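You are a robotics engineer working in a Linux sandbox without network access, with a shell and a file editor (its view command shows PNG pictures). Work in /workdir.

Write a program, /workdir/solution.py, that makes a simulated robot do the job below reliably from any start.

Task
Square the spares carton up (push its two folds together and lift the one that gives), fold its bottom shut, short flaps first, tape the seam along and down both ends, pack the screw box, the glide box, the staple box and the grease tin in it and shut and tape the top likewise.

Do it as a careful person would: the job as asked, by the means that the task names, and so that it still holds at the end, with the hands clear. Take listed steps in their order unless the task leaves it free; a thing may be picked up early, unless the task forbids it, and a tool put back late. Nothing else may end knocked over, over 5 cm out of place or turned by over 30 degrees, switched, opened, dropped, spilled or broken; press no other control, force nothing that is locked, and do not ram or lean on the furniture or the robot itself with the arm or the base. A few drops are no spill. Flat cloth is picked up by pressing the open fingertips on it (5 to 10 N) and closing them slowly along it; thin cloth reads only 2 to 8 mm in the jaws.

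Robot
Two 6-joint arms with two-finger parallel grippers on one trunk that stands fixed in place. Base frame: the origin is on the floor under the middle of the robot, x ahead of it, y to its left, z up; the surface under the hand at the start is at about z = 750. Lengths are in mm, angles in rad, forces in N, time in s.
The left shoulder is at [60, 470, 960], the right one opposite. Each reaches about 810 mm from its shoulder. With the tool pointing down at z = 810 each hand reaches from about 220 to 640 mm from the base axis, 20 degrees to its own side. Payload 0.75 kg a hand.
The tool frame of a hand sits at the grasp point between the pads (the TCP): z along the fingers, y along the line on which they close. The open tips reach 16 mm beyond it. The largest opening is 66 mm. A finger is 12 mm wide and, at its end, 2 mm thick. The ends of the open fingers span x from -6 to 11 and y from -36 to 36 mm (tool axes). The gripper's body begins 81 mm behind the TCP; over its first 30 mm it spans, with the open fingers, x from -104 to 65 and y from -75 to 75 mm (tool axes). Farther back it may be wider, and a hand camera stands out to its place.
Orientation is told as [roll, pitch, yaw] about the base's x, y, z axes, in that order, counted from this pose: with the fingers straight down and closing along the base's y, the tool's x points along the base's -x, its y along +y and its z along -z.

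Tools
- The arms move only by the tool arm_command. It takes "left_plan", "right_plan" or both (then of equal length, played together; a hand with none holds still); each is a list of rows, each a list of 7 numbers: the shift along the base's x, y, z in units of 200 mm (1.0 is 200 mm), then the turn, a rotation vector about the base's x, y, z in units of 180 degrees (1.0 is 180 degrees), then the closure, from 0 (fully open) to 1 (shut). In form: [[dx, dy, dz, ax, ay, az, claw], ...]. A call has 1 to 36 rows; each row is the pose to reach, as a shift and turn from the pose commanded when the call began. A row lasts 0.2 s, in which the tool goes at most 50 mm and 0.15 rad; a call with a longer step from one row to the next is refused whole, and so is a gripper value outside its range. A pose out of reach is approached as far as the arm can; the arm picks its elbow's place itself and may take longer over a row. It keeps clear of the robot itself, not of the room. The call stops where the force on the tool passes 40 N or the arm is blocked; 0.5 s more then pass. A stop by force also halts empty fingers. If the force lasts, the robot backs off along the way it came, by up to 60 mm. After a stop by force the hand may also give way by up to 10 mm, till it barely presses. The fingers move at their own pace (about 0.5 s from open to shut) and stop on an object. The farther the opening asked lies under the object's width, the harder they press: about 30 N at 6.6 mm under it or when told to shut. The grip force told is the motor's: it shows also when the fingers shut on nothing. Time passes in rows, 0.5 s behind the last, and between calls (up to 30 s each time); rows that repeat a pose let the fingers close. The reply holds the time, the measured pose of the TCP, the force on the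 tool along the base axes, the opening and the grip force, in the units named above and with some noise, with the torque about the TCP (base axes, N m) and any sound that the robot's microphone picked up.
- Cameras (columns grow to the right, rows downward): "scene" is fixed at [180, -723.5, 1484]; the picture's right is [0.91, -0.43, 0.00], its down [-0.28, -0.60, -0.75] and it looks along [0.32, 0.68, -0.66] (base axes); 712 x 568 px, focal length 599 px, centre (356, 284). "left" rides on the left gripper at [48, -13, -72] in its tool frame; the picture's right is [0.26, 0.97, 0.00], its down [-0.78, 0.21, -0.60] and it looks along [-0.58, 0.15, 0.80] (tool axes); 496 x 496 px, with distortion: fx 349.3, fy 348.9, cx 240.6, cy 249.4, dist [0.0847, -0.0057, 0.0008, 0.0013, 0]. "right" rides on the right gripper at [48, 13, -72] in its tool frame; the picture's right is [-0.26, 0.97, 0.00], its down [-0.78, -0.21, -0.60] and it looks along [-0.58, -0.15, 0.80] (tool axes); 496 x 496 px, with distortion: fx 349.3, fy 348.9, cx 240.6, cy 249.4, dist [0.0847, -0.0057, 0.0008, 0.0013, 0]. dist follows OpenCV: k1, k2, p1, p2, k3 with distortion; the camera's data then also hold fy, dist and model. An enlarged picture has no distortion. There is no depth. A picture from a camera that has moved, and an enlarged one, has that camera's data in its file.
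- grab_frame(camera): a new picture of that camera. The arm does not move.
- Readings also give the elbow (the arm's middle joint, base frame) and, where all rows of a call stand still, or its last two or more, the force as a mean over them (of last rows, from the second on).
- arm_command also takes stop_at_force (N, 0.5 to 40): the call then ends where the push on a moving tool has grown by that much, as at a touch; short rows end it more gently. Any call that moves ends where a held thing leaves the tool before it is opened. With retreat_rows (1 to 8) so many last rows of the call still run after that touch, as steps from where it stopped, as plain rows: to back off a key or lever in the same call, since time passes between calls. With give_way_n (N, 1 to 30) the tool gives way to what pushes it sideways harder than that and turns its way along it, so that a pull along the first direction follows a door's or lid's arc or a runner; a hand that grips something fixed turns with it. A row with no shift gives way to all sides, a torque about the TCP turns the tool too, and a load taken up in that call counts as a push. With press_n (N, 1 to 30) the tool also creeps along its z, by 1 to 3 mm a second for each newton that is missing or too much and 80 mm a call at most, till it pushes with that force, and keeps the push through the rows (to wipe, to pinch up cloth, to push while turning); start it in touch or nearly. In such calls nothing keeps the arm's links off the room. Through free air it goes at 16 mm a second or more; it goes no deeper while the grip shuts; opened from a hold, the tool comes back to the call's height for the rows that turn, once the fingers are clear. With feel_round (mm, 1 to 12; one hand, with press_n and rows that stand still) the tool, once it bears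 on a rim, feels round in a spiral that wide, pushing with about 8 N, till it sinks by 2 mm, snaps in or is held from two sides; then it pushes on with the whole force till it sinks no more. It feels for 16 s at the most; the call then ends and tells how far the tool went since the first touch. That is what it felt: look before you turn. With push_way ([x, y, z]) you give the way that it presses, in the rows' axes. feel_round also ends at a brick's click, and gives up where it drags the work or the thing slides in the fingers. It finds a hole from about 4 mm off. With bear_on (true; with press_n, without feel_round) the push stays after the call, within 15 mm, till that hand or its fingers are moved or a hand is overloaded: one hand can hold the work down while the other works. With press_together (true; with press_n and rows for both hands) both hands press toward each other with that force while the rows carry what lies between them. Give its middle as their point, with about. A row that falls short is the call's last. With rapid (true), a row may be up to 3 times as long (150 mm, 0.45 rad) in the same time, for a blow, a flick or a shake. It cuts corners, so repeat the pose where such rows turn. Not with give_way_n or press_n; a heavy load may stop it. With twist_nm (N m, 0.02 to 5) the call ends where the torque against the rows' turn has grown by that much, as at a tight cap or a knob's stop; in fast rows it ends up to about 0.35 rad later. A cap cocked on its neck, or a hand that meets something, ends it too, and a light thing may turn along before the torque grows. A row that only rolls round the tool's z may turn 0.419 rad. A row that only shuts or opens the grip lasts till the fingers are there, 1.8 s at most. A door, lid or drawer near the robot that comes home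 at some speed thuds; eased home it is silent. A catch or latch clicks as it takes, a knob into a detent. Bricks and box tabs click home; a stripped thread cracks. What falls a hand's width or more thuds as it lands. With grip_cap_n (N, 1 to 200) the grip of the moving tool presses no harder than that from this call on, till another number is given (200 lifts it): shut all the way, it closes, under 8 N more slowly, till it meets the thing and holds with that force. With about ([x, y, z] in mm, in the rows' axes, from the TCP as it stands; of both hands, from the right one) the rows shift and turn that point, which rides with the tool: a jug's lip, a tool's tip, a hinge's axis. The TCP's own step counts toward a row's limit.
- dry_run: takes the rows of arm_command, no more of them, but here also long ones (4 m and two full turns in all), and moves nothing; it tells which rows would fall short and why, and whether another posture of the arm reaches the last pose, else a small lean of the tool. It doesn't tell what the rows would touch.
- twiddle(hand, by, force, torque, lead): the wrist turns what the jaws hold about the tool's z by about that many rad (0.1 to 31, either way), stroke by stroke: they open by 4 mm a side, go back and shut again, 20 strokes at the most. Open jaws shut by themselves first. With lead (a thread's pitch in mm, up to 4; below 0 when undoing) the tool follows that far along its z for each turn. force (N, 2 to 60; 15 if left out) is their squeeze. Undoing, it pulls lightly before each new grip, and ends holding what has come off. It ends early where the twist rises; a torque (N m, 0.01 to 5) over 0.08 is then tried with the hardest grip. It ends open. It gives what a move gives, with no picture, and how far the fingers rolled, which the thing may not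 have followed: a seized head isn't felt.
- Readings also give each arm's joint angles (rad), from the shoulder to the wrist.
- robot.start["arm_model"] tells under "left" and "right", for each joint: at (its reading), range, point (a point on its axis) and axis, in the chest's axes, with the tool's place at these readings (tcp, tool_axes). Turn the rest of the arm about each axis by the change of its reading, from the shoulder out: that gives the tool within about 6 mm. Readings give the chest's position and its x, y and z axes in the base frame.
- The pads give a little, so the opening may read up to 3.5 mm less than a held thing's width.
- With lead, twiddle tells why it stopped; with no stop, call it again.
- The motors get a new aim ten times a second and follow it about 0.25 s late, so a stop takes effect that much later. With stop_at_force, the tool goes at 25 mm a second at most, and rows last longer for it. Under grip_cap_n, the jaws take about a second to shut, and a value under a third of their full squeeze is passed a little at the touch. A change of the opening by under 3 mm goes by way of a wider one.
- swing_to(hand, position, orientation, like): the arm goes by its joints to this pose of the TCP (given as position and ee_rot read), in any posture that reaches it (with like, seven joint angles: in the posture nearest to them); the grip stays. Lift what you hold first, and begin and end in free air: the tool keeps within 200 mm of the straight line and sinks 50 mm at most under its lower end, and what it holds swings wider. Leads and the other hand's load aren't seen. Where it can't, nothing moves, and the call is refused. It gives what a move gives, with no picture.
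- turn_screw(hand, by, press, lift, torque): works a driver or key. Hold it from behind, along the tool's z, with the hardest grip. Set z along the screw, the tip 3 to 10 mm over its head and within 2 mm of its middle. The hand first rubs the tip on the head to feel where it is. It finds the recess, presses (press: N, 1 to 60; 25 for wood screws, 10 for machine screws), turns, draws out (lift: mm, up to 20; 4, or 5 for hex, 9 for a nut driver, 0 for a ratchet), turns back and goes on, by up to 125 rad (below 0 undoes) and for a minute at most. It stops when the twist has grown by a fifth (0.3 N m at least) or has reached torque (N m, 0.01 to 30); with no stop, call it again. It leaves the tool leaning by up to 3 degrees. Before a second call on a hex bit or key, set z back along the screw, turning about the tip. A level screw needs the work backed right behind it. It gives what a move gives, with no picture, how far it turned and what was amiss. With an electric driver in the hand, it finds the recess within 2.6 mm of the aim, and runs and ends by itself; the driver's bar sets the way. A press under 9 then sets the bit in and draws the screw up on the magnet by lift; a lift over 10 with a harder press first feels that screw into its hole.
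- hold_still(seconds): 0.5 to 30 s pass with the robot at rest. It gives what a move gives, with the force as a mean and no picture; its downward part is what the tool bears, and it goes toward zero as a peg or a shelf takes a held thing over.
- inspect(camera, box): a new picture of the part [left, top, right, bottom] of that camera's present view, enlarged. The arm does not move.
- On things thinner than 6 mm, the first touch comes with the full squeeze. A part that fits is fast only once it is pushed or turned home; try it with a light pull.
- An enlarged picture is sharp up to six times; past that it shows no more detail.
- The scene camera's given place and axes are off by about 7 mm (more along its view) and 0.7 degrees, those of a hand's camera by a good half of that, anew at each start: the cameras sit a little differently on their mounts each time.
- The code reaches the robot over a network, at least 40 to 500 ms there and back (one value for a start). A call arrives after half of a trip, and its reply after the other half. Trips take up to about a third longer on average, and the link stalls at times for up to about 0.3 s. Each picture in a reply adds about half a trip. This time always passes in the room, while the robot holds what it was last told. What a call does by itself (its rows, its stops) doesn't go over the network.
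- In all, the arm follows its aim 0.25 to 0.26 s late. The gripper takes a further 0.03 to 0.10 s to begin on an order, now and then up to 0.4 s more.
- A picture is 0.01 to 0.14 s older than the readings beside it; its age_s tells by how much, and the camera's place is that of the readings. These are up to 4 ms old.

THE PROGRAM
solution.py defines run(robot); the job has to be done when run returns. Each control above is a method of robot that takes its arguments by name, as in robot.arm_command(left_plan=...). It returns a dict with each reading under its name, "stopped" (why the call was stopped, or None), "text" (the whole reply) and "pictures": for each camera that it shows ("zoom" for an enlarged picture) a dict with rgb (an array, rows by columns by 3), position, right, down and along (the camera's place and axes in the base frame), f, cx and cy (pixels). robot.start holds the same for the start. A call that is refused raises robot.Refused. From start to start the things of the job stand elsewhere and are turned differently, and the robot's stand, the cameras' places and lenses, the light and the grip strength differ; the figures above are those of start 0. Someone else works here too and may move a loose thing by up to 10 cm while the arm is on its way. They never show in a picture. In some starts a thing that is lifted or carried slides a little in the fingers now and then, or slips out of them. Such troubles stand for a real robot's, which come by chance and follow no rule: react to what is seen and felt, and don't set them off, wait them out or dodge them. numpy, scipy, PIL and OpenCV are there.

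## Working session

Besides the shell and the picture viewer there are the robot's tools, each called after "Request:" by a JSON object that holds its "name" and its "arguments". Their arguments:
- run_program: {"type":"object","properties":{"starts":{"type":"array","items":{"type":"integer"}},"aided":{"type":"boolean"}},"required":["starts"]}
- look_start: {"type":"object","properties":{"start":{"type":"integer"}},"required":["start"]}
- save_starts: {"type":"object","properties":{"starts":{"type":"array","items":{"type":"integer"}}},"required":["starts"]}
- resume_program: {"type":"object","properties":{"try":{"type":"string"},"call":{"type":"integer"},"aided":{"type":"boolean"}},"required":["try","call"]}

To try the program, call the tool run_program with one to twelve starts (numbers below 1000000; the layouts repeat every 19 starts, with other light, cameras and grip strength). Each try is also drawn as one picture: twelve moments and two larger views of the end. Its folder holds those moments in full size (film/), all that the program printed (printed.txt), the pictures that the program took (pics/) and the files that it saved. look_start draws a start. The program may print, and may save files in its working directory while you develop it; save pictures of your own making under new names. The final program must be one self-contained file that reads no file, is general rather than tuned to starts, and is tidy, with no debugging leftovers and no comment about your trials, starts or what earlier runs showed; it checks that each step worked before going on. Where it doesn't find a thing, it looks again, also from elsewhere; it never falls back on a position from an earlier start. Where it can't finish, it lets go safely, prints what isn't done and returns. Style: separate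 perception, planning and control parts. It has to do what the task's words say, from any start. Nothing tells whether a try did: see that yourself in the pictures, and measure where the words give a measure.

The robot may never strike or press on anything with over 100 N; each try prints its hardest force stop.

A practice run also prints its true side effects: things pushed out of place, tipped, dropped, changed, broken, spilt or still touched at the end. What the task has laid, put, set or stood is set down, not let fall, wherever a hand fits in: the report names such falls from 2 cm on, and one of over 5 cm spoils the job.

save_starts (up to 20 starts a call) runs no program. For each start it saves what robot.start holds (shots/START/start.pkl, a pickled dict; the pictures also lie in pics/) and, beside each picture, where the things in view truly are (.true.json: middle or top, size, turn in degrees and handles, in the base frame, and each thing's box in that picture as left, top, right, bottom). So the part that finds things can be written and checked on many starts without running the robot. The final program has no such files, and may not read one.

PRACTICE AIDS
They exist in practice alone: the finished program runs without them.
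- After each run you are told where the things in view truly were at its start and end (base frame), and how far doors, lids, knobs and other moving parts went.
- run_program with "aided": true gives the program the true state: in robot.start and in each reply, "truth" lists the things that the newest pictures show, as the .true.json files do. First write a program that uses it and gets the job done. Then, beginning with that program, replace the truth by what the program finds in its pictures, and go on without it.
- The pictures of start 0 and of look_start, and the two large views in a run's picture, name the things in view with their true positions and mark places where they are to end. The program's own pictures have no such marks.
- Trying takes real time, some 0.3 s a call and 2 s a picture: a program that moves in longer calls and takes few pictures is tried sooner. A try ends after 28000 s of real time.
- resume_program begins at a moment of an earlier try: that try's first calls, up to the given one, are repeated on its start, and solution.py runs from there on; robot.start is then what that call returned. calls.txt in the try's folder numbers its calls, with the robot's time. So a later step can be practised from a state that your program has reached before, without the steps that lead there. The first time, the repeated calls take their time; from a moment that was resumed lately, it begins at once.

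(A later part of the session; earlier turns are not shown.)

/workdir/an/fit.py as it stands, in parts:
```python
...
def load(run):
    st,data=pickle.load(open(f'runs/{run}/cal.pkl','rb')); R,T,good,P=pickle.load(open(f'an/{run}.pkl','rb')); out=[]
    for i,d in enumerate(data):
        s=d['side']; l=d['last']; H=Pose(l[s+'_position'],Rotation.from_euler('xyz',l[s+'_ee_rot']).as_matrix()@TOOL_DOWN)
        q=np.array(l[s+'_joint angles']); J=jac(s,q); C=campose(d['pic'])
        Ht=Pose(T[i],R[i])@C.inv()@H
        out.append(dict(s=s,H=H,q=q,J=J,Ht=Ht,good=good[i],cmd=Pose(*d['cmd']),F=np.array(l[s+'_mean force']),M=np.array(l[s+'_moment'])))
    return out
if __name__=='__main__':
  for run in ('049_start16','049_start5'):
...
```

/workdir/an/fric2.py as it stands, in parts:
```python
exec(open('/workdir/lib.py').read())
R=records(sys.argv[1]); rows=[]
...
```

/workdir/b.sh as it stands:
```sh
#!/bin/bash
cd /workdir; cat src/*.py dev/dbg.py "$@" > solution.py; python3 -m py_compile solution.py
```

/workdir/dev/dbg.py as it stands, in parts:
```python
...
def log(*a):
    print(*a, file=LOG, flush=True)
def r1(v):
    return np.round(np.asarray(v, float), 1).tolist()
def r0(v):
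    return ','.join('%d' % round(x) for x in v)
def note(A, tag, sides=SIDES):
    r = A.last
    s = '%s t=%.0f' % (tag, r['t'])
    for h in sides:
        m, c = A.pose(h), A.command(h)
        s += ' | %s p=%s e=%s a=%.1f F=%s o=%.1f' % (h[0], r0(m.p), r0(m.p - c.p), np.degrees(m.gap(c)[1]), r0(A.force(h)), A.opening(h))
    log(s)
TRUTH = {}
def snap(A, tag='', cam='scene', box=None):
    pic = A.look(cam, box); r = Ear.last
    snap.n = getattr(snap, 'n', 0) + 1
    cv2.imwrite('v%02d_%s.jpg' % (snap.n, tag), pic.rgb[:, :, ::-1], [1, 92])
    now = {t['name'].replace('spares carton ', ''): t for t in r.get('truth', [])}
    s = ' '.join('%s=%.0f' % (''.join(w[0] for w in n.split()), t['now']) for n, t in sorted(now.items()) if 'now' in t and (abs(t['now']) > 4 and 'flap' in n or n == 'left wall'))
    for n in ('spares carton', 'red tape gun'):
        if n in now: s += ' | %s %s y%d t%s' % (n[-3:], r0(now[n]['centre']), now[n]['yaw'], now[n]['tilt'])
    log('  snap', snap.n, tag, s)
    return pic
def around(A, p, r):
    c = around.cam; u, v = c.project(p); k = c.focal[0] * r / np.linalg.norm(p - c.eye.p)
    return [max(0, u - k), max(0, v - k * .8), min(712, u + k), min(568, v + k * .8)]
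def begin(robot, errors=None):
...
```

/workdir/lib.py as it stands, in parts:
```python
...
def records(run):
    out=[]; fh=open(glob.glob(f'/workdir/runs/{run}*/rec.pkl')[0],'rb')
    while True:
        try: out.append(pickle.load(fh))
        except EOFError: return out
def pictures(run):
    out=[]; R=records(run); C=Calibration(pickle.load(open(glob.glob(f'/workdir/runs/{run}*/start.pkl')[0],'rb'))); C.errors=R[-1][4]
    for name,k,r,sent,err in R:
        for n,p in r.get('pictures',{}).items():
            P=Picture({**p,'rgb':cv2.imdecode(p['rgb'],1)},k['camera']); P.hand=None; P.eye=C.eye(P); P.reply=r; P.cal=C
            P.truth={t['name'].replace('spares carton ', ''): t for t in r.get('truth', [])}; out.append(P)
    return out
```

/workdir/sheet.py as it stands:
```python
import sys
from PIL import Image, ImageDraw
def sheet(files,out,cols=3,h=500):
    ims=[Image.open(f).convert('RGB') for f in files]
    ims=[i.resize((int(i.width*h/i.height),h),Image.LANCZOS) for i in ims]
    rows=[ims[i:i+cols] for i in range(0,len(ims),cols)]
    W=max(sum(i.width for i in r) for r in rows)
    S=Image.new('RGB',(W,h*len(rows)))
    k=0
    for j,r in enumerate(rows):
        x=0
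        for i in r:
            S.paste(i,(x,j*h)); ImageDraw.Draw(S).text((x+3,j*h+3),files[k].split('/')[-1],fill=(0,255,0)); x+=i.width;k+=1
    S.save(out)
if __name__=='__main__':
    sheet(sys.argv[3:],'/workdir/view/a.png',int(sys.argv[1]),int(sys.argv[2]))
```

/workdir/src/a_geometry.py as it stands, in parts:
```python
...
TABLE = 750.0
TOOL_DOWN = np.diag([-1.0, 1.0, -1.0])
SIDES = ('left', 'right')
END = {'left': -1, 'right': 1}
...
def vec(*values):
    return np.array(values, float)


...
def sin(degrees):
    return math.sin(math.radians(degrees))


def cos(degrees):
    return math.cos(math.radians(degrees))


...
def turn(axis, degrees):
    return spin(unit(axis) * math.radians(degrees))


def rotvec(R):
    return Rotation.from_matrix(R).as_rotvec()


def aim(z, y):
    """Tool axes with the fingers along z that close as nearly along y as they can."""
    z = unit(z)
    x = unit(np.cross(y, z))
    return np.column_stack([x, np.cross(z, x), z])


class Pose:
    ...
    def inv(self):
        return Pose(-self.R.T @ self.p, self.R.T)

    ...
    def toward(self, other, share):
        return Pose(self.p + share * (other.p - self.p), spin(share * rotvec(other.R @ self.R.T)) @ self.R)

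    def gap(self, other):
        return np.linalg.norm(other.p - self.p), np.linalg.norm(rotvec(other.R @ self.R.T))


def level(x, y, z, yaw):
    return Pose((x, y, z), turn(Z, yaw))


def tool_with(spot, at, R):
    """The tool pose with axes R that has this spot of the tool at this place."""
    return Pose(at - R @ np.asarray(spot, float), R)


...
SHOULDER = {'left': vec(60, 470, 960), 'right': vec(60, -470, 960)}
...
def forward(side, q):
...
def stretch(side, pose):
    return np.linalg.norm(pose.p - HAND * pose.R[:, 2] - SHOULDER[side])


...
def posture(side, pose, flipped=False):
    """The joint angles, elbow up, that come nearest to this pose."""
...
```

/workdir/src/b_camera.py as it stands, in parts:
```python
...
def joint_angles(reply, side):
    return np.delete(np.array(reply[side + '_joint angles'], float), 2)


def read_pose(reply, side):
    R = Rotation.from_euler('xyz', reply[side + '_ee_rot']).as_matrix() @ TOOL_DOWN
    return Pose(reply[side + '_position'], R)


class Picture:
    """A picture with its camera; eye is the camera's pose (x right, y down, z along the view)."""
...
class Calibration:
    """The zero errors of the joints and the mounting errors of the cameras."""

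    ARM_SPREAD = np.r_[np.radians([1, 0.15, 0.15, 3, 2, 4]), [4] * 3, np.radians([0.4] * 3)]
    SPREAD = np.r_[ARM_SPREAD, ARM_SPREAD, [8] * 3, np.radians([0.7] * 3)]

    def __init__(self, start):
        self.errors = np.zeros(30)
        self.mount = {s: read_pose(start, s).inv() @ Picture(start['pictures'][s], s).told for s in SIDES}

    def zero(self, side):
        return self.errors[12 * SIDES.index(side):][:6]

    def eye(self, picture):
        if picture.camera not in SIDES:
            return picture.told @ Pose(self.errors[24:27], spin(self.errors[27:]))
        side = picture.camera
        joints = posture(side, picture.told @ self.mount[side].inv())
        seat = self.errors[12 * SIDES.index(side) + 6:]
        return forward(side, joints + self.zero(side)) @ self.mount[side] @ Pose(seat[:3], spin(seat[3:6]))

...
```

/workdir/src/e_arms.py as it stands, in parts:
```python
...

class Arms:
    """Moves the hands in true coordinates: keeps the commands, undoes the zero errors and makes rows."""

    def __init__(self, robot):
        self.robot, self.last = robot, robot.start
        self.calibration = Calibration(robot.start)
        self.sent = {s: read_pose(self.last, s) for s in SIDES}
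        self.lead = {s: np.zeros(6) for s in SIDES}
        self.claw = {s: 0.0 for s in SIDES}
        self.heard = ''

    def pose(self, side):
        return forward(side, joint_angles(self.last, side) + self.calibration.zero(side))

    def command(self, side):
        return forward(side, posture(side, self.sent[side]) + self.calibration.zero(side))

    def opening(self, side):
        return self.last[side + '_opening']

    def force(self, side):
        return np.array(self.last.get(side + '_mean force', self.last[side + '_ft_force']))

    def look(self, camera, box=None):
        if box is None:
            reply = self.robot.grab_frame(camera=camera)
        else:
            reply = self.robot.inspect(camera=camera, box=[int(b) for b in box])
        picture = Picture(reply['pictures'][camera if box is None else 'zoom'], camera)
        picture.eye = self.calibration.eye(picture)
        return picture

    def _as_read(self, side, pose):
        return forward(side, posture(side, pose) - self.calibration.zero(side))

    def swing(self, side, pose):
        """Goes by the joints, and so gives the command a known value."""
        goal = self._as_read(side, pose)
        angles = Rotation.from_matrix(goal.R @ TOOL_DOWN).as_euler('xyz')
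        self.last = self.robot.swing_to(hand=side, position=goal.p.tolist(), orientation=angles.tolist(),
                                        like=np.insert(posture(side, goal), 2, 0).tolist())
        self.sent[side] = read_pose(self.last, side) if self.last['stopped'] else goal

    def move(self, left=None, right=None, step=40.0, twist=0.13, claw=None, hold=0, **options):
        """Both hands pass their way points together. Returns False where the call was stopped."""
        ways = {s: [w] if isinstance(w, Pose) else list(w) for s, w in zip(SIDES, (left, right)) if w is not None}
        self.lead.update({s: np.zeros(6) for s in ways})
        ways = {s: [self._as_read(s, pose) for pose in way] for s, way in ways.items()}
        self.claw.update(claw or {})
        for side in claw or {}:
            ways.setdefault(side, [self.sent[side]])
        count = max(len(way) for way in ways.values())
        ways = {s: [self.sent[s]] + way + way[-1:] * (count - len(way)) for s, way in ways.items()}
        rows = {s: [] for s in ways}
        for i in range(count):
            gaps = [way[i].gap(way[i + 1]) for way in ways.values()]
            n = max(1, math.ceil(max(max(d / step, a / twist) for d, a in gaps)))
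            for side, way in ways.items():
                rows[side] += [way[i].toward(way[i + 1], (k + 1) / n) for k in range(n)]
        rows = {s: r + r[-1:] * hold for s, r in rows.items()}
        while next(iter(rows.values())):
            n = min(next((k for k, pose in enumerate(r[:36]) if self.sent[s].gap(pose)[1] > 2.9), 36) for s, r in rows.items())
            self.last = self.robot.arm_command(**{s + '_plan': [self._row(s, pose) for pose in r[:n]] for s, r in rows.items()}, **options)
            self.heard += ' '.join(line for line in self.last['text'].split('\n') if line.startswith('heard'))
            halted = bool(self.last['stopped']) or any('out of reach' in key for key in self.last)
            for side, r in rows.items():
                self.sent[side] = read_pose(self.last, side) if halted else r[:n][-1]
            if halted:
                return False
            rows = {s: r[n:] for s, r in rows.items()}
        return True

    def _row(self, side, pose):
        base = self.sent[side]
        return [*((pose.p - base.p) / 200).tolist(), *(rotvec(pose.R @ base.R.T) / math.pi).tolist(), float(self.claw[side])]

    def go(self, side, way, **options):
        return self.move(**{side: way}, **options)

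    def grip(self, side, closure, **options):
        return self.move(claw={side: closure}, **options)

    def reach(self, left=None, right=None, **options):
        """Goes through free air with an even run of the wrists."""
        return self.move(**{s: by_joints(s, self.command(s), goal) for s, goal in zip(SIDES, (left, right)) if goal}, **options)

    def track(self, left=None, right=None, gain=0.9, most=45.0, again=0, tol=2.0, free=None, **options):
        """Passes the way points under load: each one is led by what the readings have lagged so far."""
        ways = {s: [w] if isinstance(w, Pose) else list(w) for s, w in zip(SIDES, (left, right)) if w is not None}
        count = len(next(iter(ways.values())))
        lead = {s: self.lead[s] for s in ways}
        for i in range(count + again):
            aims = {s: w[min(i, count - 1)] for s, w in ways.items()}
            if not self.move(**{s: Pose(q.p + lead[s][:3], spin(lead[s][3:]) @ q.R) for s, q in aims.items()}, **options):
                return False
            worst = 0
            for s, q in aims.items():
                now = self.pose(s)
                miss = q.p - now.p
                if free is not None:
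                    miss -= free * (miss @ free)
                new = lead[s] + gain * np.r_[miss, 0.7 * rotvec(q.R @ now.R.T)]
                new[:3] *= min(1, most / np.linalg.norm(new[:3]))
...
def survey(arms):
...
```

```bash
cd /workdir; sed -i 's/np.radians(\[1, 0.15, 0.15, 3, 2, 4\])/np.radians([1.2, 0.35, 0.35, 3, 2, 4])/' src/b_camera.py; python3 - <<'EOF'
s=open('src/e_arms.py').read()
a=s.index("class Arms:"); b=s.index("    def _row(")
s=s[:a]+'''class Arms:
    """Moves the hands in true coordinates: undoes the zero errors and the joints' lag, and makes the rows."""

    LAG = 6.3e-5  # rad by which a rising joint trails its command, for each mm of lever on it

    def __init__(self, robot):
        self.robot, self.last = robot, robot.start
        self.calibration = Calibration(robot.start)
        self.sent, self.aim, self.rising, self.lead = {}, {}, {}, {}
        self.claw = {s: 0.0 for s in SIDES}
        self.heard = ''
        for side in SIDES:
            self._rest(side)

    def _rest(self, side):
        self.sent[side] = read_pose(self.last, side)
        self.aim[side] = joint_angles(self.last, side)
        self.rising[side], self.lead[side] = np.zeros(2), np.zeros(6)

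    def pose(self, side):
        return forward(side, joint_angles(self.last, side) + self.calibration.zero(side))

    def command(self, side):
        return forward(side, self.aim[side] + self.calibration.zero(side))

    def opening(self, side):
        return self.last[side + '_opening']

    def force(self, side):
        return np.array(self.last.get(side + '_mean force', self.last[side + '_ft_force']))

    def look(self, camera, box=None):
        if box is None:
            picture = Picture(self.robot.grab_frame(camera=camera)['pictures'][camera], camera)
        else:
            picture = Picture(self.robot.inspect(camera=camera, box=[int(b) for b in box])['pictures']['zoom'], camera)
        picture.eye = self.calibration.eye(picture)
        return picture

    def swing(self, side, pose):
        """Goes by the joints, and so gives the command a known value."""
        joints = posture(side, pose) - self.calibration.zero(side)
        goal = forward(side, joints)
        angles = Rotation.from_matrix(goal.R @ TOOL_DOWN).as_euler('xyz')
        self.last = self.robot.swing_to(hand=side, position=goal.p.tolist(), orientation=angles.tolist(),
                                        like=np.insert(joints, 2, 0).tolist())
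        self._rest(side)
        if not self.last['stopped']:
            self.sent[side], self.aim[side] = goal, joints

    def _lead_rising_joints(self, side, pose):
        """The command that takes the hand on to this pose."""
        q = posture(side, pose) - self.calibration.zero(side)
        self.rising[side] = np.clip(self.rising[side] - (q - self.aim[side])[1:3] / 0.004, 0, 1)
        self.aim[side] = q
        lever = (pose.p - 110 * pose.R[:, 2] - SHOULDER[side])[:2] @ vec(math.cos(q[0]), END[side] * math.sin(q[0]))
        levers = vec(lever, lever - 59.5 * math.cos(q[1]) - 300 * math.sin(q[1]))
        return forward(side, q - np.r_[0, self.LAG * levers * self.rising[side], 0, 0, 0])

    @staticmethod
    def _divide(ways, step, twist):
        """Cuts ways of equal length, each with its start, into even steps."""
        steps = {s: [] for s in ways}
        for i in range(len(next(iter(ways.values()))) - 1):
            gaps = [way[i].gap(way[i + 1]) for way in ways.values()]
            n = max(1, math.ceil(max(max(d / step, a / twist) for d, a in gaps)))
            for side, way in ways.items():
                steps[side] += [way[i].toward(way[i + 1], (k + 1) / n) for k in range(n)]
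        return steps

    def move(self, left=None, right=None, step=36.0, twist=0.125, claw=None, hold=0, **options):
        """Both hands pass their way points together. Returns False where the call was stopped."""
        ways = {s: [w] if isinstance(w, Pose) else list(w) for s, w in zip(SIDES, (left, right)) if w is not None}
        self.lead.update({s: np.zeros(6) for s in ways})
        self.claw.update(claw or {})
        for side in claw or {}:
            ways.setdefault(side, [self.command(side)])
        count = max(len(way) for way in ways.values())
        rows = self._divide({s: [self.command(s)] + way + way[-1:] * (count - len(way)) for s, way in ways.items()}, step, twist)
        rows = self._divide({s: [self.sent[s]] + [self._lead_rising_joints(s, pose) for pose in r] for s, r in rows.items()}, 49, 0.148)
        rows = {s: r + r[-1:] * hold for s, r in rows.items()}
        while next(iter(rows.values())):
            n = min(next((k for k, pose in enumerate(r[:36]) if self.sent[s].gap(pose)[1] > 2.9), 36) for s, r in rows.items())
            self.last = self.robot.arm_command(**{s + '_plan': [self._row(s, pose) for pose in r[:n]] for s, r in rows.items()}, **options)
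            self.heard += ' '.join(line for line in self.last['text'].split('\\n') if line.startswith('heard'))
            if self.last['stopped'] or any('out of reach' in key for key in self.last):
                for side in rows:
                    self._rest(side)
                return False
            self.sent.update({s: r[:n][-1] for s, r in rows.items()})
            rows = {s: r[n:] for s, r in rows.items()}
        return True

'''+s[b:]
open('src/e_arms.py','w').write(s)
EOF
cat > an/lay.py <<'EOF'
exec(open('/workdir/lib.py').read())
LAY=[]
for n in range(19):
    T={}
    for f in glob.glob(f'shots/{n}/pics/*.true.json'):
        j=json.load(open(f)); j=j if isinstance(j,list) else j.get('things',j)
        T.update({t['name'].replace('spares carton ',''):t for t in j})
    if 'spares carton' not in T: T['spares carton']=dict(centre=[445,-66,752],yaw=-93)
    LAY.append(T)
SIZE={'screw box':(75,50,35),'glide box':(70,52,55),'staple box':(80,45,28),'grease tin':(52,52,40)}
HANDPTS=np.array([(x,y,z) for x in (-33,0,38) for y in np.linspace(-75,75,9) for z in (-78,-103)]+[(65,y,z) for y in (-25,0,25) for z in (-72,-95)]+[(-108,y,z) for y in (-25,25) for z in (-100,-143)]+[(x,y,z) for x in (-35,35) for y in (-35,35) for z in (-140,-200,-240)])
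def item_clear(T,P,extra=()):
    pts=P@np.vstack([HANDPTS,*extra]); best=999
    for n,s in SIZE.items():
        t=T[n]; q=level(*t['centre'],t['yaw']).inv()@pts; d=np.abs(q)-np.array(t['size'])/2
        best=min(best,(np.linalg.norm(np.maximum(d,0),axis=1)+np.minimum(d.max(1),0)).min())
    return best
if __name__=='__main__' and len(sys.argv)>1:
  print(LAY[0]['glide box'],LAY[0]['picking tray'])
  for n,T in enumerate(LAY):
    c=T['spares carton']; C=level(*c['centre'][:2],750,c['yaw']); u,v=C.R[:,0],C.R[:,1]; out=[]
    for t in (30,25,20):
        P=tool_with(vec(3,-2,16),C@vec(-118,0,0),turn(v,-t)@aim(-Z,-u)); out.append('%4.0f %4.0f |'%(item_clear(T,P),stretch('left',P)))
    g=T.get('red tape gun'); s=T.get('screw'); l=T.get('carton leaflet')
    print(n,c['centre'][:2],c['yaw'],*out,'lw',(C.inv()@T['left wall']['centre']).round() if 'left wall' in T else '', 'gun',g and (g['centre'],g['yaw']),'tray',T['picking tray']['centre'][:2],T['picking tray']['yaw'],'leaf',l and l['centre'][:2])
EOF
python3 an/lay.py 1
```

```text
{'name': 'glide box', 'centre': [397.0, 285.0, 781.0], 'size': [52.0, 70.0, 55.0], 'yaw': 64.0, 'tilt': 0, 'foot_top_z': [754.0, 809.0], 'box': [290, 131, 384, 227]} {'name': 'picking tray', 'centre': [423.0, 221.0, 757.0], 'size': [200.0, 220.0, 14.0], 'yaw': 64.0, 'tilt': 0, 'foot_top_z': [750.0, 764.0], 'box': [142, 23, 403, 276]}
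0 [442.0, -150.0] -101.0   38  585 |   46  593 |   54  603 | lw [-36.   0.   8.] gun None tray [423.0, 221.0] 64.0 leaf None
1 [429.0, -150.0] -90.0   51  541 |   59  553 |   67  566 | lw [-35.   0.   8.] gun None tray [425.0, 241.0] -26.0 leaf None
2 [341.0, 27.0] -91.0    4  360 |   14  370 |   23  381 | lw [-35.  -1.   8.] gun None tray [382.0, 284.0] -12.0 leaf None
3 [350.0, -94.0] -89.0   49  444 |   57  457 |   67  470 | lw [-35.  -0.   8.] gun None tray [384.0, 304.0] -161.0 leaf None
4 [407.0, -150.0] -100.0   56  556 |   65  566 |   73  576 | lw [-35.   0.   8.] gun None tray [410.0, 236.0] -11.0 leaf None
5 [445, -66] -93   32  506 |   41  515 |   52  525 | lw [-35.   0.   8.] gun None tray [439.0, 298.0] -180.0 leaf None
6 [429.0, -200.0] -90.0   -1  579 |    9  591 |   18  604 | lw [-35.   0.   8.] gun None tray [418.0, 117.0] 166.0 leaf None
7 [389.0, -217.0] -97.0   74  586 |   83  597 |   93  610 | lw [-35.   1.   8.] gun None tray [388.0, 190.0] 9.0 leaf None
8 [393.0, -140.0] -91.0    4  512 |   13  524 |   20  537 | lw [-35.  -1.   8.] gun None tray [369.0, 145.0] 98.0 leaf None
9 [329.0, 0.0] -90.0   73  365 |   83  376 |   93  388 | lw [-35.   0.   8.] gun None tray [304.0, 386.0] 88.0 leaf [670.0, -110.0]
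10 [336.0, -64.0] -93.0   15  424 |   23  435 |   33  447 | lw [-35.   0.   8.] gun None tray [326.0, 284.0] 19.0 leaf None
11 [370.0, -106.0] -92.0    4  475 |   14  486 |   23  499 | lw [-35.  -0.   8.] gun None tray [327.0, 176.0] 96.0 leaf None
12 [385.0, -47.0] -100.0   87  471 |   96  479 |  106  487 | lw [-36.  -0.   8.] gun None tray [416.0, 371.0] 0.0 leaf None
13 [434.0, -67.0] -83.0   97  468 |  105  480 |  115  494 | lw [-35.  -1.   8.] gun None tray [438.0, 367.0] 114.0 leaf None
14 [329.0, 0.0] -90.0   38  365 |   46  376 |   54  388 | lw [-35.   1.   8.] gun None tray [300.0, 362.0] 5.0 leaf [670.0, -110.0]
15 [362.0, -162.0] -89.0   39  505 |   48  518 |   58  532 | lw [-35.  -0.   8.] gun None tray [321.0, 210.0] -167.0 leaf None
16 [421.0, -57.0] -90.0   14  472 |   22  482 |   32  494 | lw [-35.   0.   8.] gun None tray [416.0, 279.0] 2.0 leaf None
17 [379.0, -100.0] -90.0  -16  471 |   -6  483 |    3  495 | lw [-35.   0.   8.] gun None tray [380.0, 180.0] -90.0 leaf None
18 [404.0, -136.0] -107.0  138  568 |  144  576 |  152  584 | lw [-34.  -0.   8.] gun None tray [385.0, 308.0] 109.0 leaf None
```

```bash
cd /workdir; cat > dev/t.py <<'EOF'
def flat_truth():
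    c = TRUTH['spares carton']; return level(*c['centre'][:2], TABLE, c['yaw'])
def box_truth():
    c = TRUTH['spares carton']; a = turn(Z, c['yaw']) @ X
    lw = TRUTH['left wall']; d = vec(*lw['centre']) - vec(*c['centre'])
    if d @ a > 0: a = -a
    n = np.cross(Z, a); n *= np.sign(n @ d)
    t = lw['now']
    p = vec(*c['centre']) + 76.75 * (n * sin(t) + a * cos(t))
    return Pose(p, np.column_stack([a, np.cross(Z, a), Z]))
def kpose(K): return '%s yaw %.0f' % (r0(K.p), K.yaw)
def calibrated(robot):
    A = begin(robot); pics, doubt = survey(A); log('CAL %.2f' % doubt, np.round(A.calibration.errors, 5).tolist()); around.cam = pics[-1]
    return A
EOF
cat > dev/s1.py <<'EOF'
def square(A, C, lean=24, swing=0):
    u, v = C.R[:, 0], C.R[:, 1]
    box = around(A, C @ vec(20, 0, 60), 290)
    eL, eR = vec(3, -2, 16), vec(3, -33, 16)
    def L(a, z, t=lean):
        return tool_with(eL + [-6 * np.sign(swing), 0, 0], C @ vec(a, 0, z), turn(Z, swing) @ turn(v, -t) @ aim(-Z, -u))
    def R(a, z, t=18):
        return tool_with(eR, C @ vec(a, 0, z), turn(v, t) @ aim(-Z, -u))
    tip = lambda: np.array([C.inv() @ (A.pose('left') @ (eL + [-6 * np.sign(swing), 0, 0])), C.inv() @ (A.pose('right') @ eR)])
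    A.reach(L(-124, 170), R(274, 170), claw={'left': 1}); snap(A, 'L', 'left'); snap(A, 'R', 'right')
    A.move(L(-122, 20), R(272, 20), step=25); log('above', r1(tip()))
    A.move(L(-122, -10), R(272, -10), step=8, hold=1); note(A, 'floor')
    zl, zr = tip()[:, 2]; log('floor', r1(tip())); zl -= 4 * sin(lean); zr -= .6; z0 = vec(0, 0, 1) * [[zl], [zr]]
    A.move(L(-120, zl + 12), R(270, zr + 18), step=10)
    A.track([L(-115, zl + 4.2)], [R(265, zr + 9.3)], again=3, tol=.9, gain=.7, step=5); log(r1(tip() - z0))
    A.track([L(-109, zl + 4.2)], [R(259, zr + 9.3)], gain=.7, step=4, free=u); log(r1(tip() - z0))
    for d in (12, 24, 36):
        A.track([L(-109 + d, zl + 4.2)], [R(259 - d * 1.15, zr + 9.3)], step=4, free=u, hold=2); note(A, 'push'); log(r1(tip() - z0))
    A.go('right', A.command('right') + 60 * Z - 4 * u, step=4, hold=2); snap(A, 'lift', box=box); log(r1(tip() - z0))
    if TRUTH['left wall']['now'] < 6: return
    def corner(d, push, rise, lean=18):
        return R(112 + 150 * cos(d) - push, zr + 150 * sin(d) + rise, lean)
    ds = np.linspace(35, 75, 5)
    A.move([L(-102, zl + 3, lean + (35 - lean) * (d - 35) / 40) for d in ds], [corner(d, 8, 7 - (d - 35) / 8, 18 - (d - 35) / 5) for d in ds], step=10, hold=1); note(A, '75'); snap(A, '75', box=box); log(r1(tip() - z0))
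    A.go('right', corner(78, 8, -16, 9), step=10, hold=1); note(A, 'press'); log(r1(tip() - z0))
    A.go('left', [L(-130, 40, 35), L(-260, 230, 35)])
    for top in (110, 135):
        A.go('right', [corner(d, 4, -16 + max(0, d - 110) * .2, 9) for d in np.linspace(top - 25, top, 4)], step=10, hold=2); note(A, str(top), ['right']); snap(A, str(top), box=box); log(r1(tip() - z0))
    A.go('right', [corner(d, 0, 10 + (135 - d), 9) for d in np.linspace(135, 90, 5)], step=12, hold=4); snap(A, 'rel', box=box)
    return True
def run(robot):
    A = calibrated(robot); C = flat_truth(); log(kpose(C))
    square(A, C, 22, 25 if C.p[0] < 400 else 0)
EOF
./b.sh dev/t.py dev/s1.py; python3 - <<'EOF'
exec(open('/workdir/an/lay.py').read())
for n in (17,6,2,8,11,0,7):
    T=LAY[n]; c=T['spares carton']; C=level(*c['centre'][:2],750,c['yaw']); u,v=C.R[:,0],C.R[:,1]; out=[]
    for sw in (-25,0,25,40):
      for dv in (-30,0,30):
        P=tool_with(vec(3,-2,16),C@vec(-118,dv,0),turn(Z,sw)@turn(v,-22)@aim(-Z,-u)); out.append('%3.0f/%3.0f'%(item_clear(T,P),stretch('left',P)))
      out.append('|')
    print(n,*out)
EOF
```

```text
17   0/500  -0/520  -0/541 |  12/471  -0/490  -0/510 |  26/455  23/473   0/492 |  26/454  26/471  19/488 |
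6  17/609  14/628  14/648 |  16/581  14/599  14/618 |  12/566  16/583  14/601 |  19/566  18/582  19/599 |
2  20/386  20/409  26/433 |  20/353  20/376  20/400 |  20/333  20/354  20/376 |  31/329  20/349  20/370 |
8  21/542  20/562  20/583 |  14/513  17/532  20/552 |  14/497  14/515  16/534 |  14/496  15/513  17/530 |
11  20/503  20/524  20/545 |  16/474  20/494  20/514 |  14/457  15/476  20/495 |  14/456  15/473  20/491 |
0  44/608  57/633  79/658 |  49/574  50/599  51/624 |  47/550  45/574  57/598 |  60/543  53/566  51/590 |
7  91/614  99/635 106/657 |  82/584  90/605  99/625 |  83/567  91/586  99/606 |  82/565  90/583  98/602 |
```

Request:
{"name": "run_program", "arguments": {"starts": [17,6], "aided": true}}

```text
start 17: the program ran to its end; ended at 94 s after 44 calls; force stops 1, the hardest at 40 N; side effects: carton left is still touched; picture: runs/052_start17/film.png
truly, at the start (base frame, mm): spares carton middle [379.0, -100.0, 752.0], turned -90.0 degrees; screw box middle [328.0, 226.0, 771.0], turned -90.0 degrees; spares carton inside top [337.0, -100.0, 828.0], turned -90.0 degrees; glide box middle [432.0, 134.0, 781.0], turned -90.0 degrees; staple box middle [330.0, 134.0, 768.0], turned -90.0 degrees; grease tin middle [432.0, 226.0, 774.0], turned -90.0 degrees; picking tray middle [380.0, 180.0, 757.0], turned -90.0 degrees; spares carton left bottom flap middle [297.0, -65.0, 758.0], turned to 0.0 degrees (shut 90.0, open 0.0); spares carton front bottom flap middle [293.0, -100.0, 752.0], turned to 0.0 degrees (shut 90.0, open 0.0); spares carton left wall middle [379.0, -65.0, 758.0], turned to 2.0 degrees (shut 90.0, open 0.0); spares carton back bottom flap middle [293.0, -250.0, 761.0], turned to 0.0 degrees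 (shut 90.0, open 0.0); spares carton back wall middle [379.0, -250.0, 761.0], turned to 178.0 degrees (shut 90.0, open 0.0); spares carton left top flap middle [462.0, -65.0, 758.0], turned to 0.0 degrees (shut 90.0, open 0.0); spares carton right bottom flap middle [297.0, -285.0, 754.0], turned to -0.0 degrees (shut 90.0, open 0.0); spares carton front top flap middle [466.0, -100.0, 752.0], turned to 0.0 degrees (shut 90.0, open 0.0); screw middle [586.0, 24.0, 821.0], turned -90.0 degrees
truly, at the end (base frame, mm): spares carton middle [387.0, -61.0, 752.0], turned -91.0 degrees; screw box middle [328.0, 226.0, 771.0], turned -90.0 degrees; glide box middle [432.0, 134.0, 781.0], turned -90.0 degrees; staple box middle [330.0, 134.0, 768.0], turned -90.0 degrees; grease tin middle [432.0, 226.0, 774.0], turned -90.0 degrees; spares carton left wall middle [387.0, -26.0, 758.0], turned to 2.0 degrees (shut 90.0, open 0.0); spares carton left bottom flap middle [305.0, -24.0, 758.0], turned to 0.0 degrees (shut 90.0, open 0.0); spares carton front bottom flap middle [300.0, -59.0, 752.0], turned to 0.1 degrees (shut 90.0, open 0.0); spares carton left top flap middle [470.0, -27.0, 758.0], turned to 0.0 degrees (shut 90.0, open 0.0); spares carton front top flap middle [473.0, -62.0, 752.0], turned to 0.0 degrees (shut 90.0, open 0.0); spares carton back wall middle [384.0, -211.0, 761.0], turned to 178.0 degrees (shut 90.0, open 0.0); spares carton right bottom flap middle [302.0, -244.0, 754.0], turned to -0.0 degrees (shut 90.0, open 0.0); spares carton back top flap middle [471.0, -212.0, 761.0], turned to 0.0 degrees (shut 90.0, open 0.0); spares carton back bottom flap middle [298.0, -209.0, 761.0], turned to 0.0 degrees (shut 90.0, open 0.0); picking tray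 middle [380.0, 180.0, 757.0], turned -90.0 degrees; red tape gun middle [409.0, -530.0, 779.0], turned 0.0 degrees
truly, parts that move: spares carton left bottom flap turns from 90 (shut) to 0 (open) degrees: 0 at the start, 0 to 0 on the way, 0 at the end; spares carton front bottom flap turns from 90 (shut) to 0 (open) degrees: 0 at the start, 0 to 0.1 on the way, 0.1 at the end; spares carton left wall turns from 90 (shut) to 0 (open) degrees: 2 at the start, 2 to 2.1 on the way, 2 at the end; spares carton back bottom flap turns from 90 (shut) to 0 (open) degrees: 0 at the start, 0 to 0 on the way, 0 at the end; spares carton back wall turns from 90 (shut) to 0 (open) degrees: 178 at the start, 178 to 178 on the way, 178 at the end; spares carton left top flap turns from 90 (shut) to 0 (open) degrees: 0 at the start, 0 to 0 on the way, 0 at the end; spares carton right bottom flap turns from 90 (shut) to 0 (open) degrees: -0 at the start, -0 to -0 on the way, -0 at the end; spares carton front top flap turns from 90 (shut) to 0 (open) degrees: 0 at the start, 0 to 0 on the way, 0 at the end

start 6: the program ran to its end; ended at 85 s after 44 calls; force stops 1, the hardest at 47 N; side effects: carton right is still touched; carton back is still touched; carton left is still touched; picture: runs/052_start6/film.png
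truly, at the start (base frame, mm): spares carton middle [429.0, -200.0, 752.0], turned -90.0 degrees; screw box middle [475.0, 156.0, 771.0], turned 166.0 degrees; spares carton inside top [387.0, -200.0, 828.0], turned -90.0 degrees; glide box middle [361.0, 78.0, 781.0], turned 166.0 degrees; staple box middle [386.0, 177.0, 768.0], turned 166.0 degrees; grease tin middle [450.0, 55.0, 774.0], turned 166.0 degrees; picking tray middle [418.0, 117.0, 757.0], turned 166.0 degrees; spares carton left bottom flap middle [347.0, -165.0, 758.0], turned to 0.0 degrees (shut 90.0, open 0.0); spares carton front bottom flap middle [343.0, -200.0, 752.0], turned to 0.0 degrees (shut 90.0, open 0.0); spares carton left wall middle [429.0, -165.0, 758.0], turned to 2.0 degrees (shut 90.0, open 0.0); spares carton back bottom flap middle [343.0, -350.0, 761.0], turned to 0.0 degrees (shut 90.0, open 0.0); spares carton back wall middle [429.0, -350.0, 761.0], turned to 178.0 degrees (shut 90.0, open 0.0); spares carton right bottom flap middle [347.0, -385.0, 754.0], turned to -0.0 degrees (shut 90.0, open 0.0); spares carton left top flap middle [512.0, -165.0, 758.0], turned to 0.0 degrees (shut 90.0, open 0.0); screw middle [636.0, -76.0, 821.0], turned -90.0 degrees; spares carton right wall middle [429.0, -385.0, 754.0], turned to 2.0 degrees (shut 90.0, open 0.0)
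truly, at the end (base frame, mm): spares carton middle [434.0, -179.0, 770.0], turned -89.0 degrees; screw box middle [475.0, 156.0, 771.0], turned 166.0 degrees; spares carton inside top [392.0, -167.0, 845.0], turned -89.0 degrees; glide box middle [361.0, 78.0, 781.0], turned 166.0 degrees; staple box middle [386.0, 177.0, 768.0], turned 166.0 degrees; grease tin middle [450.0, 55.0, 774.0], turned 166.0 degrees; spares carton right wall middle [436.0, -361.0, 803.0], turned to 2.0 degrees (shut 90.0, open 0.0); spares carton left wall middle [434.0, -143.0, 770.0], turned to 2.0 degrees (shut 90.0, open 0.0); spares carton back wall middle [436.0, -325.0, 804.0], turned to 178.0 degrees (shut 90.0, open 0.0); spares carton left bottom flap middle [351.0, -144.0, 770.0], turned to 0.0 degrees (shut 90.0, open 0.0); spares carton right bottom flap middle [354.0, -362.0, 803.0], turned to -0.0 degrees (shut 90.0, open 0.0); spares carton right top flap middle [519.0, -360.0, 803.0], turned to -0.0 degrees (shut 90.0, open 0.0); spares carton left top flap middle [516.0, -143.0, 770.0], turned to 0.0 degrees (shut 90.0, open 0.0); spares carton back bottom flap middle [349.0, -326.0, 804.0], turned to 0.0 degrees (shut 90.0, open 0.0); spares carton front bottom flap middle [348.0, -180.0, 770.0], turned to 0.1 degrees (shut 90.0, open 0.0); spares carton back top flap middle [522.0, -324.0, 804.0], turned to 0.0 degrees (shut 90.0, open 0.0)
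truly, parts that move: spares carton left bottom flap turns from 90 (shut) to 0 (open) degrees: 0 at the start, 0 to 0 on the way, 0 at the end; spares carton front bottom flap turns from 90 (shut) to 0 (open) degrees: 0 at the start, 0 to 0.1 on the way, 0.1 at the end; spares carton left wall turns from 90 (shut) to 0 (open) degrees: 2 at the start, 2 to 2 on the way, 2 at the end; spares carton back bottom flap turns from 90 (shut) to 0 (open) degrees: 0 at the start, 0 to 0 on the way, 0 at the end; spares carton back wall turns from 90 (shut) to 0 (open) degrees: 178 at the start, 178 to 178 on the way, 178 at the end; spares carton right bottom flap turns from 90 (shut) to 0 (open) degrees: -0 at the start, -0 to -0 on the way, -0 at the end; spares carton left top flap turns from 90 (shut) to 0 (open) degrees: 0 at the start, 0 to 0 on the way, 0 at the end; spares carton right wall turns from 90 (shut) to 0 (open) degrees: 2 at the start, 2 to 2 on the way, 2 at the end
```

```bash
cd /workdir; for r in runs/052*; do cat $r/log.txt | cut -c1-420; tail -5 $r/printed.txt; done; python3 sheet.py 7 250 runs/052*/v*.jpg
```

```text
CAL 0.67 [-0.01778, 0.00536, -0.00425, 0.04927, -0.00781, -0.02106, 2.00471, 0.41566, 4.15747, 0.00231, 0.00418, 0.00299, -0.0112, 0.00136, 0.0072, 0.0309, -0.02403, 0.02598, -2.10471, -4.73545, 3.8593, -0.0007, -0.00454, -0.00264, -0.75263, -3.08112, 11.57109, 0.00774, 0.00123, -0.0048]
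379,-100,750 yaw -90
  snap 1 L lw=2 | ton 379,-100,752 y-90 t0
  snap 2 R lw=2 | ton 379,-100,752 y-90 t0
above [[-124.0, 0.2, 16.6], [272.6, -0.9, 20.2]]
floor t=75 | l p=374,30,763 e=1,2,8 a=0.3 F=-12,17,24 o=0.0 | r p=383,-346,773 e=1,-1,8 a=1.1 F=-7,-5,33 o=65.2
floor [[-124.0, 0.8, -1.5], [272.6, 0.6, -2.4]]
[[-113.4, 1.3, 7.3], [265.4, 0.4, 9.8]]
[[-109.8, 2.9, 7.7], [262.2, -1.5, 9.3]]
push t=84 | l p=380,12,768 e=11,10,5 a=0.9 F=-15,28,22 o=0.0 | r p=386,-338,780 e=4,-19,-3 a=1.8 F=-9,-15,6 o=66.1
[[-106.5, 7.1, 7.4], [264.6, 3.9, 7.7]]
      ! stopped stopped in row 2 (left hand): the force on the tool passed its limit at 40 N (the readings
push t=85 | l p=382,11,770 e=0,0,0 a=0.0 F=4,-7,2 o=0.8 | r p=387,-339,779 e=0,0,0 a=0.0 F=-1,0,-1 o=66.1
[[-105.5, 9.6, 8.5], [266.0, 3.9, 7.6]]
push t=89 | l p=378,-23,773 e=5,-2,8 a=0.9 F=-6,12,4 o=0.0 | r p=385,-294,785 e=3,-3,3 a=0.9 F=-7,-5,3 o=66.1
[[-71.0, 4.9, 12.4], [220.4, 3.7, 12.3]]
  snap 3 lift lw=2 | ton 387,-61,752 y-91 t0
[[-70.4, 5.3, 12.2], [212.3, 4.3, 73.3]]
CAL 0.76 [-0.01719, -0.01025, 0.00251, 0.0164, 0.02304, 0.00423, -1.47609, 3.14657, -13.09162, 0.00117, 0.0017, 0.00147, 0.02648, -0.00309, -0.00694, -0.04817, -0.01872, -0.04063, -3.57643, 0.40199, -0.03014, 0.00383, -0.00116, -0.00069, 2.64069, -0.65547, 1.21587, -0.01143, -0.00251, -0.0093]
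429,-200,750 yaw -90
  snap 1 L lw=2 | ton 429,-200,752 y-90 t0
  snap 2 R lw=2 | ton 429,-200,752 y-90 t0
above [[-124.5, 1.8, 18.4], [273.5, -1.1, 18.6]]
      ! stopped stopped in row 5 (right hand): the force on the tool passed its limit at 47 N (the reading
floor t=66 | l p=435,-71,772 e=0,0,0 a=0.0 F=-14,18,3 o=0.0 | r p=433,-447,779 e=0,0,0 a=0.0 F=0,0,6 o=65.2
floor [[-120.9, 3.2, 8.5], [273.4, -0.6, 3.4]]
[[-113.5, 0.1, 10.3], [263.5, -0.7, 8.6]]
[[-115.6, -3.1, 3.4], [260.1, -1.5, 8.6]]
push t=74 | l p=426,-81,783 e=5,-2,14 a=2.6 F=-11,16,3 o=0.0 | r p=432,-421,786 e=2,-3,1 a=0.9 F=5,-1,-4 o=65.6
[[-110.6, -5.6, 12.1], [247.5, -0.5, 8.4]]
push t=77 | l p=426,-81,777 e=8,-1,15 a=3.0 F=11,-12,8 o=0.0 | r p=434,-421,788 e=4,-17,1 a=1.1 F=5,-7,-7 o=65.6
[[-111.4, -5.8, 5.7], [247.5, 1.2, 9.9]]
push t=81 | l p=427,-78,777 e=11,2,16 a=2.9 F=-12,20,9 o=0.0 | r p=435,-412,788 e=7,-22,2 a=1.9 F=4,-9,-3 o=65.6
[[-114.0, -5.2, 5.9], [238.4, 3.0, 10.3]]
  snap 3 lift lw=2 | ton 434,-179,770 y-89 t10
[[-115.2, -3.0, 8.0], [232.1, 5.1, 70.0]]
```

View /workdir/view/a.png

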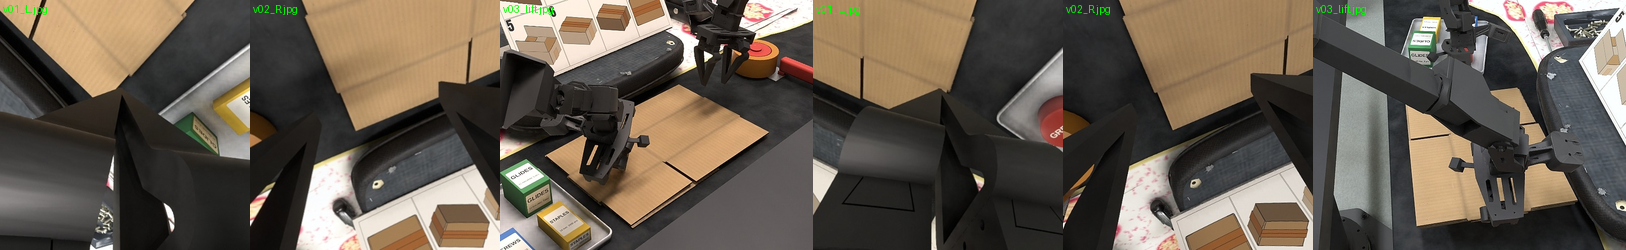

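```bash
cd /workdir; cat > an/stiff.py <<'EOF'
exec(open('/workdir/lib.py').read())
def jac(s,q):
    P=forward(s,q); J=[]
    for e in np.eye(6)*1e-5:
        Q=forward(s,q+e); J.append(np.r_[(Q.p-P.p)/1000,rotvec(Q.R@P.R.T)]/1e-5)
    return np.array(J).T
rows=[]
for run in sys.argv[1:]:
  R=records(run)
  for s in SIDES:
    for a,b in zip(R,R[1:]):
        if a[0]=='arm_command' and not a[2]['stopped']:
            c=posture(s,Pose(*b[3][s])); q=joint_angles(a[2],s); P=forward(s,q); J=jac(s,q)
            d=vec(math.cos(q[0]),END[s]*math.sin(q[0]),0); com=(P.p-110*P.R[:,2]-SHOULDER[s])@d/1000; el=(59.5*math.cos(q[1])+300*math.sin(q[1]))/1000
            F=np.array(a[2].get(s+'_mean force',a[2][s+'_ft_force'])); M=np.array(a[2][s+'_moment'])
            rows.append(dict(dq=c-q,J=J,F=F,M=M,g=vec(0,com,com-el,0,0,0),s=s))
print(len(rows))
for j in range(6):
    y=np.array([r['dq'][j] for r in rows]); A=np.array([[r['J'][:3,j]@r['F'],r['J'][3:,j]@r['M'],r['g'][j]+1e-9] for r in rows])
    x=np.linalg.lstsq(A,y,rcond=1e-6)[0]; print(j,'K',(-1/x[:2]).round(1),'g',x[2].round(4),'sd',np.degrees(y.std()).round(2),np.degrees((y-A@x).std()).round(2))
big=[r for r in rows if np.linalg.norm(r['F'])>17]
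for r in big: print(r['s'][0],r['F'],r['M'],np.degrees(r['dq']),r['J'][:3].T@r['F'])
EOF
python3 an/stiff.py 051 052_start17 052_start6
```

```text
184
0 K [210.3  43.1] g 0.0 sd 0.44 0.38
1 K [151.3  37.5] g -0.0121 sd 1.04 0.89
2 K [341.4 201.5] g -0.0454 sd 1.34 1.26
3 K [239.3  32.1] g 0.0 sd 0.39 0.33
4 K [-792.7  106.2] g 0.0 sd 0.92 0.9
5 K [-9.99e+12  2.69e+01] g -0.0 sd 0.42 0.4
l [-13.    9.8 -10.5] [-0.07 -0.22 -0.03] [-0.23 -0.57 -0.52  0.11 -0.11 -0.06] [-0.1   2.47  4.74  0.08  3.19  0.  ]
l [15.2 -8.2  3.4] [ 0.15  0.1  -0.05] [-0.1  -1.51 -0.11  0.17 -0.38  0.33] [-0.95 -1.02 -4.31  0.18 -3.34  0.  ]
l [-11.5  16.9  23.7] [ 0.28  0.17 -0.09] [ 0.29  1.13 -0.64 -0.1  -1.38  0.34] [-0.13 -8.73  0.83 -0.01  2.16  0.  ]
l [-8.3 13.1  9.6] [-0.27  0.02  0.01] [ 0.5   0.24 -0.76  0.21 -0.2   0.1 ] [-0.28 -2.33  2.86 -0.1   2.17  0.  ]
l [-14.74  27.96  21.84] [-0.19  0.11 -0.18] [ 1.47  0.82 -1.21  0.61 -1.01  0.6 ] [-2.04 -6.17  4.86 -0.44  4.27  0.  ]
r [-6.7 -5.  33.3] [-1.1   0.54 -0.02] [ 0.26  1.27  0.03  0.73 -1.05 -1.86] [-0.75 -9.86 -2.36  0.36  1.71  0.  ]
r [ -9.37 -14.54   5.66] [-0.27  0.11 -0.05] [ 2.71 -0.15 -0.94  1.62  0.13 -0.07] [-3.44  0.28  4.44 -1.59  1.4   0.  ]
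l [-13.   10.5 -10.1] [-0.11 -0.3   0.04] [-0.17 -0.46 -0.51  0.06 -0.11  0.06] [-0.36  2.15  4.6  -0.04  3.32  0.  ]
l [-12.5  15.4  -3. ] [-0.2  -0.05  0.04] [-0.09 -0.81 -0.19 -0.23 -0.52 -0.25] [1.19 2.68 3.87 0.09 3.96 0.  ]
l [-14.1  18.7   2.9] [-0.17 -0.01  0.01] [ 0.16  2.03 -3.87 -0.34  2.07  0.72] [ 0.91  2.31  4.24 -0.05  4.22  0.  ]
l [-12.2  16.4   1.3] [-0.31 -0.16  0.07] [-0.07  3.   -7.07 -0.11  4.7   0.75] [ 0.75  3.05  4.35 -0.12  3.78  0.  ]
l [ 14.  -17.2  -5.1] [ 0.27  0.07 -0.03] [-0.14  1.58 -5.75 -0.01  4.04  0.85] [-1.46 -0.69 -3.22 -0.21 -3.89  0.  ]
l [-11.49  15.72   2.73] [-0.12  0.04 -0.01] [ 0.12  2.6  -5.35 -0.11  3.37  0.85] [ 0.73  1.73  3.43 -0.03  3.51  0.  ]
l [ 10.8  -11.86   8.29] [ 0.31  0.23 -0.09] [ 0.44  4.   -7.07 -0.35  4.62  1.06] [-1.74 -8.5  -6.72  0.19 -3.55  0.  ]
l [-12.14  19.73   8.58] [-0.21 -0.1   0.02] [ 0.88  4.03 -6.9  -0.37  4.15  1.26] [-0.4  -1.33  2.32 -0.16  3.82  0.  ]
l [-5.83 12.59 12.59] [ 0.08  0.09 -0.05] [ 1.11  4.03 -6.49 -0.37  3.75  1.15] [-1.36 -5.8  -1.37 -0.07  1.76  0.  ]
r [-14.   -9.5 -10.5] [ 0.08 -0.22  0.  ] [-0.06 -0.29 -0.74 -0.17  0.06  0.23] [0.27 2.3  4.75 0.22 3.36 0.  ]
```

```bash
cd /workdir; python3 - <<'EOF'
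exec(open('/workdir/lib.py').read())
R=records('052_start6'); s='left'
for a,b in list(zip(R,R[1:]))[-19:]:
    if a[0]=='arm_command':
        c=Pose(*b[3][s]); q=joint_angles(a[2],s); P=forward(s,q)
        print(round(stretch(s,c)),round(stretch(s,P)),P.p,P.p-c.p,np.degrees(rotvec(P.R@c.R.T)),np.degrees(q),a[2][s+'_ft_force'],[k for k in a[2] if 'reach' in k or 'short' in k])
EOF
```

```text
494 491 [ 474.76  476.69 1131.39] [-0.28  0.69 -5.57] [-0.31  1.03  0.49] [-25.9   11.57  83.02  62.91  99.92  40.28] [-10.0, -4.6, -3.9] []
604 603 [419.14 -67.4  922.47] [ -3.47   1.56 -10.95] [ 1.07  1.18 -0.01] [52.31 59.01 22.52 13.01 80.67 51.28] [-12.5, 15.4, -3.0] []
597 596 [428.96 -74.44 777.25] [-1.1   6.13 -8.84] [1.29 0.6  0.29] [52.2  68.12 32.2  13.81 62.28 46.58] [-5.4, 7.5, 3.1] []
596 596 [430.24 -77.59 767.2 ] [0.24 0.21 0.5 ] [-0.07 -0.04 -0.04] [52.02 69.5  31.68 15.01 60.68 45.61] [-14.5, 17.7, 3.1] []
598 598 [432.23 -83.62 792.09] [ -1.61   3.94 -19.24] [0.93 0.96 0.1 ] [52.31 68.12 29.91 14.38 62.28 46.41] [-2.3, 2.7, -4.6] []
602 599 [430.09 -85.11 778.95] [0.38 2.24 1.57] [-0.28 -0.17  0.04] [52.6  70.3  27.9  14.09 62.62 46.81] [-14.1, 18.7, 2.9] []
602 598 [426.08 -83.16 767.14] [-1.46  3.27 -3.92] [-0.07 -0.28  0.26] [52.88 70.47 29.62 13.81 61.48 47.1 ] [-9.7, 13.7, 1.8] []
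604 598 [426.38 -83.64 768.45] [-1.43  2.74 -4.64] [-0.36 -0.62  0.35] [52.88 70.47 29.39 13.81 61.59 47.1 ] [-12.2, 16.4, 1.3] []
604 599 [426.95 -85.16 776.13] [ -2.81   3.32 -13.65] [ 0.27 -0.26  0.04] [52.88 70.42 28.07 13.81 62.8  46.93] [14.0, -17.2, -5.1] []
604 598 [423.87 -83.11 769.29] [ 0.01  2.77 -0.79] [-0.46 -0.79  0.31] [53.   70.47 29.11 13.81 62.51 47.38] [-2.5, 2.1, 1.3] []
604 600 [421.33 -88.06 777.93] [0.82 2.66 0.1 ] [-0.42 -0.63  0.14] [53.4  70.42 27.67 13.81 63.48 47.78] [-9.1, 12.3, 1.6] []
604 598 [421.03 -87.2  771.55] [4.78 3.06 6.98] [-1.24 -1.08  0.59] [53.4  70.19 29.39 13.92 61.88 47.9 ] [10.8, -11.7, 7.5] []
604 598 [421.68 -84.66 771.76] [8.47 6.27 7.96] [-1.07 -0.98  0.73] [53.23 70.19 29.22 13.81 62.62 47.78] [-12.2, 20.3, 8.8] []
604 599 [423.96 -83.55 773.86] [10.74  7.39 10.05] [-1.09 -0.93  0.97] [53.   70.19 28.82 13.81 63.03 47.9 ] [-5.7, 11.3, 10.4] []
```

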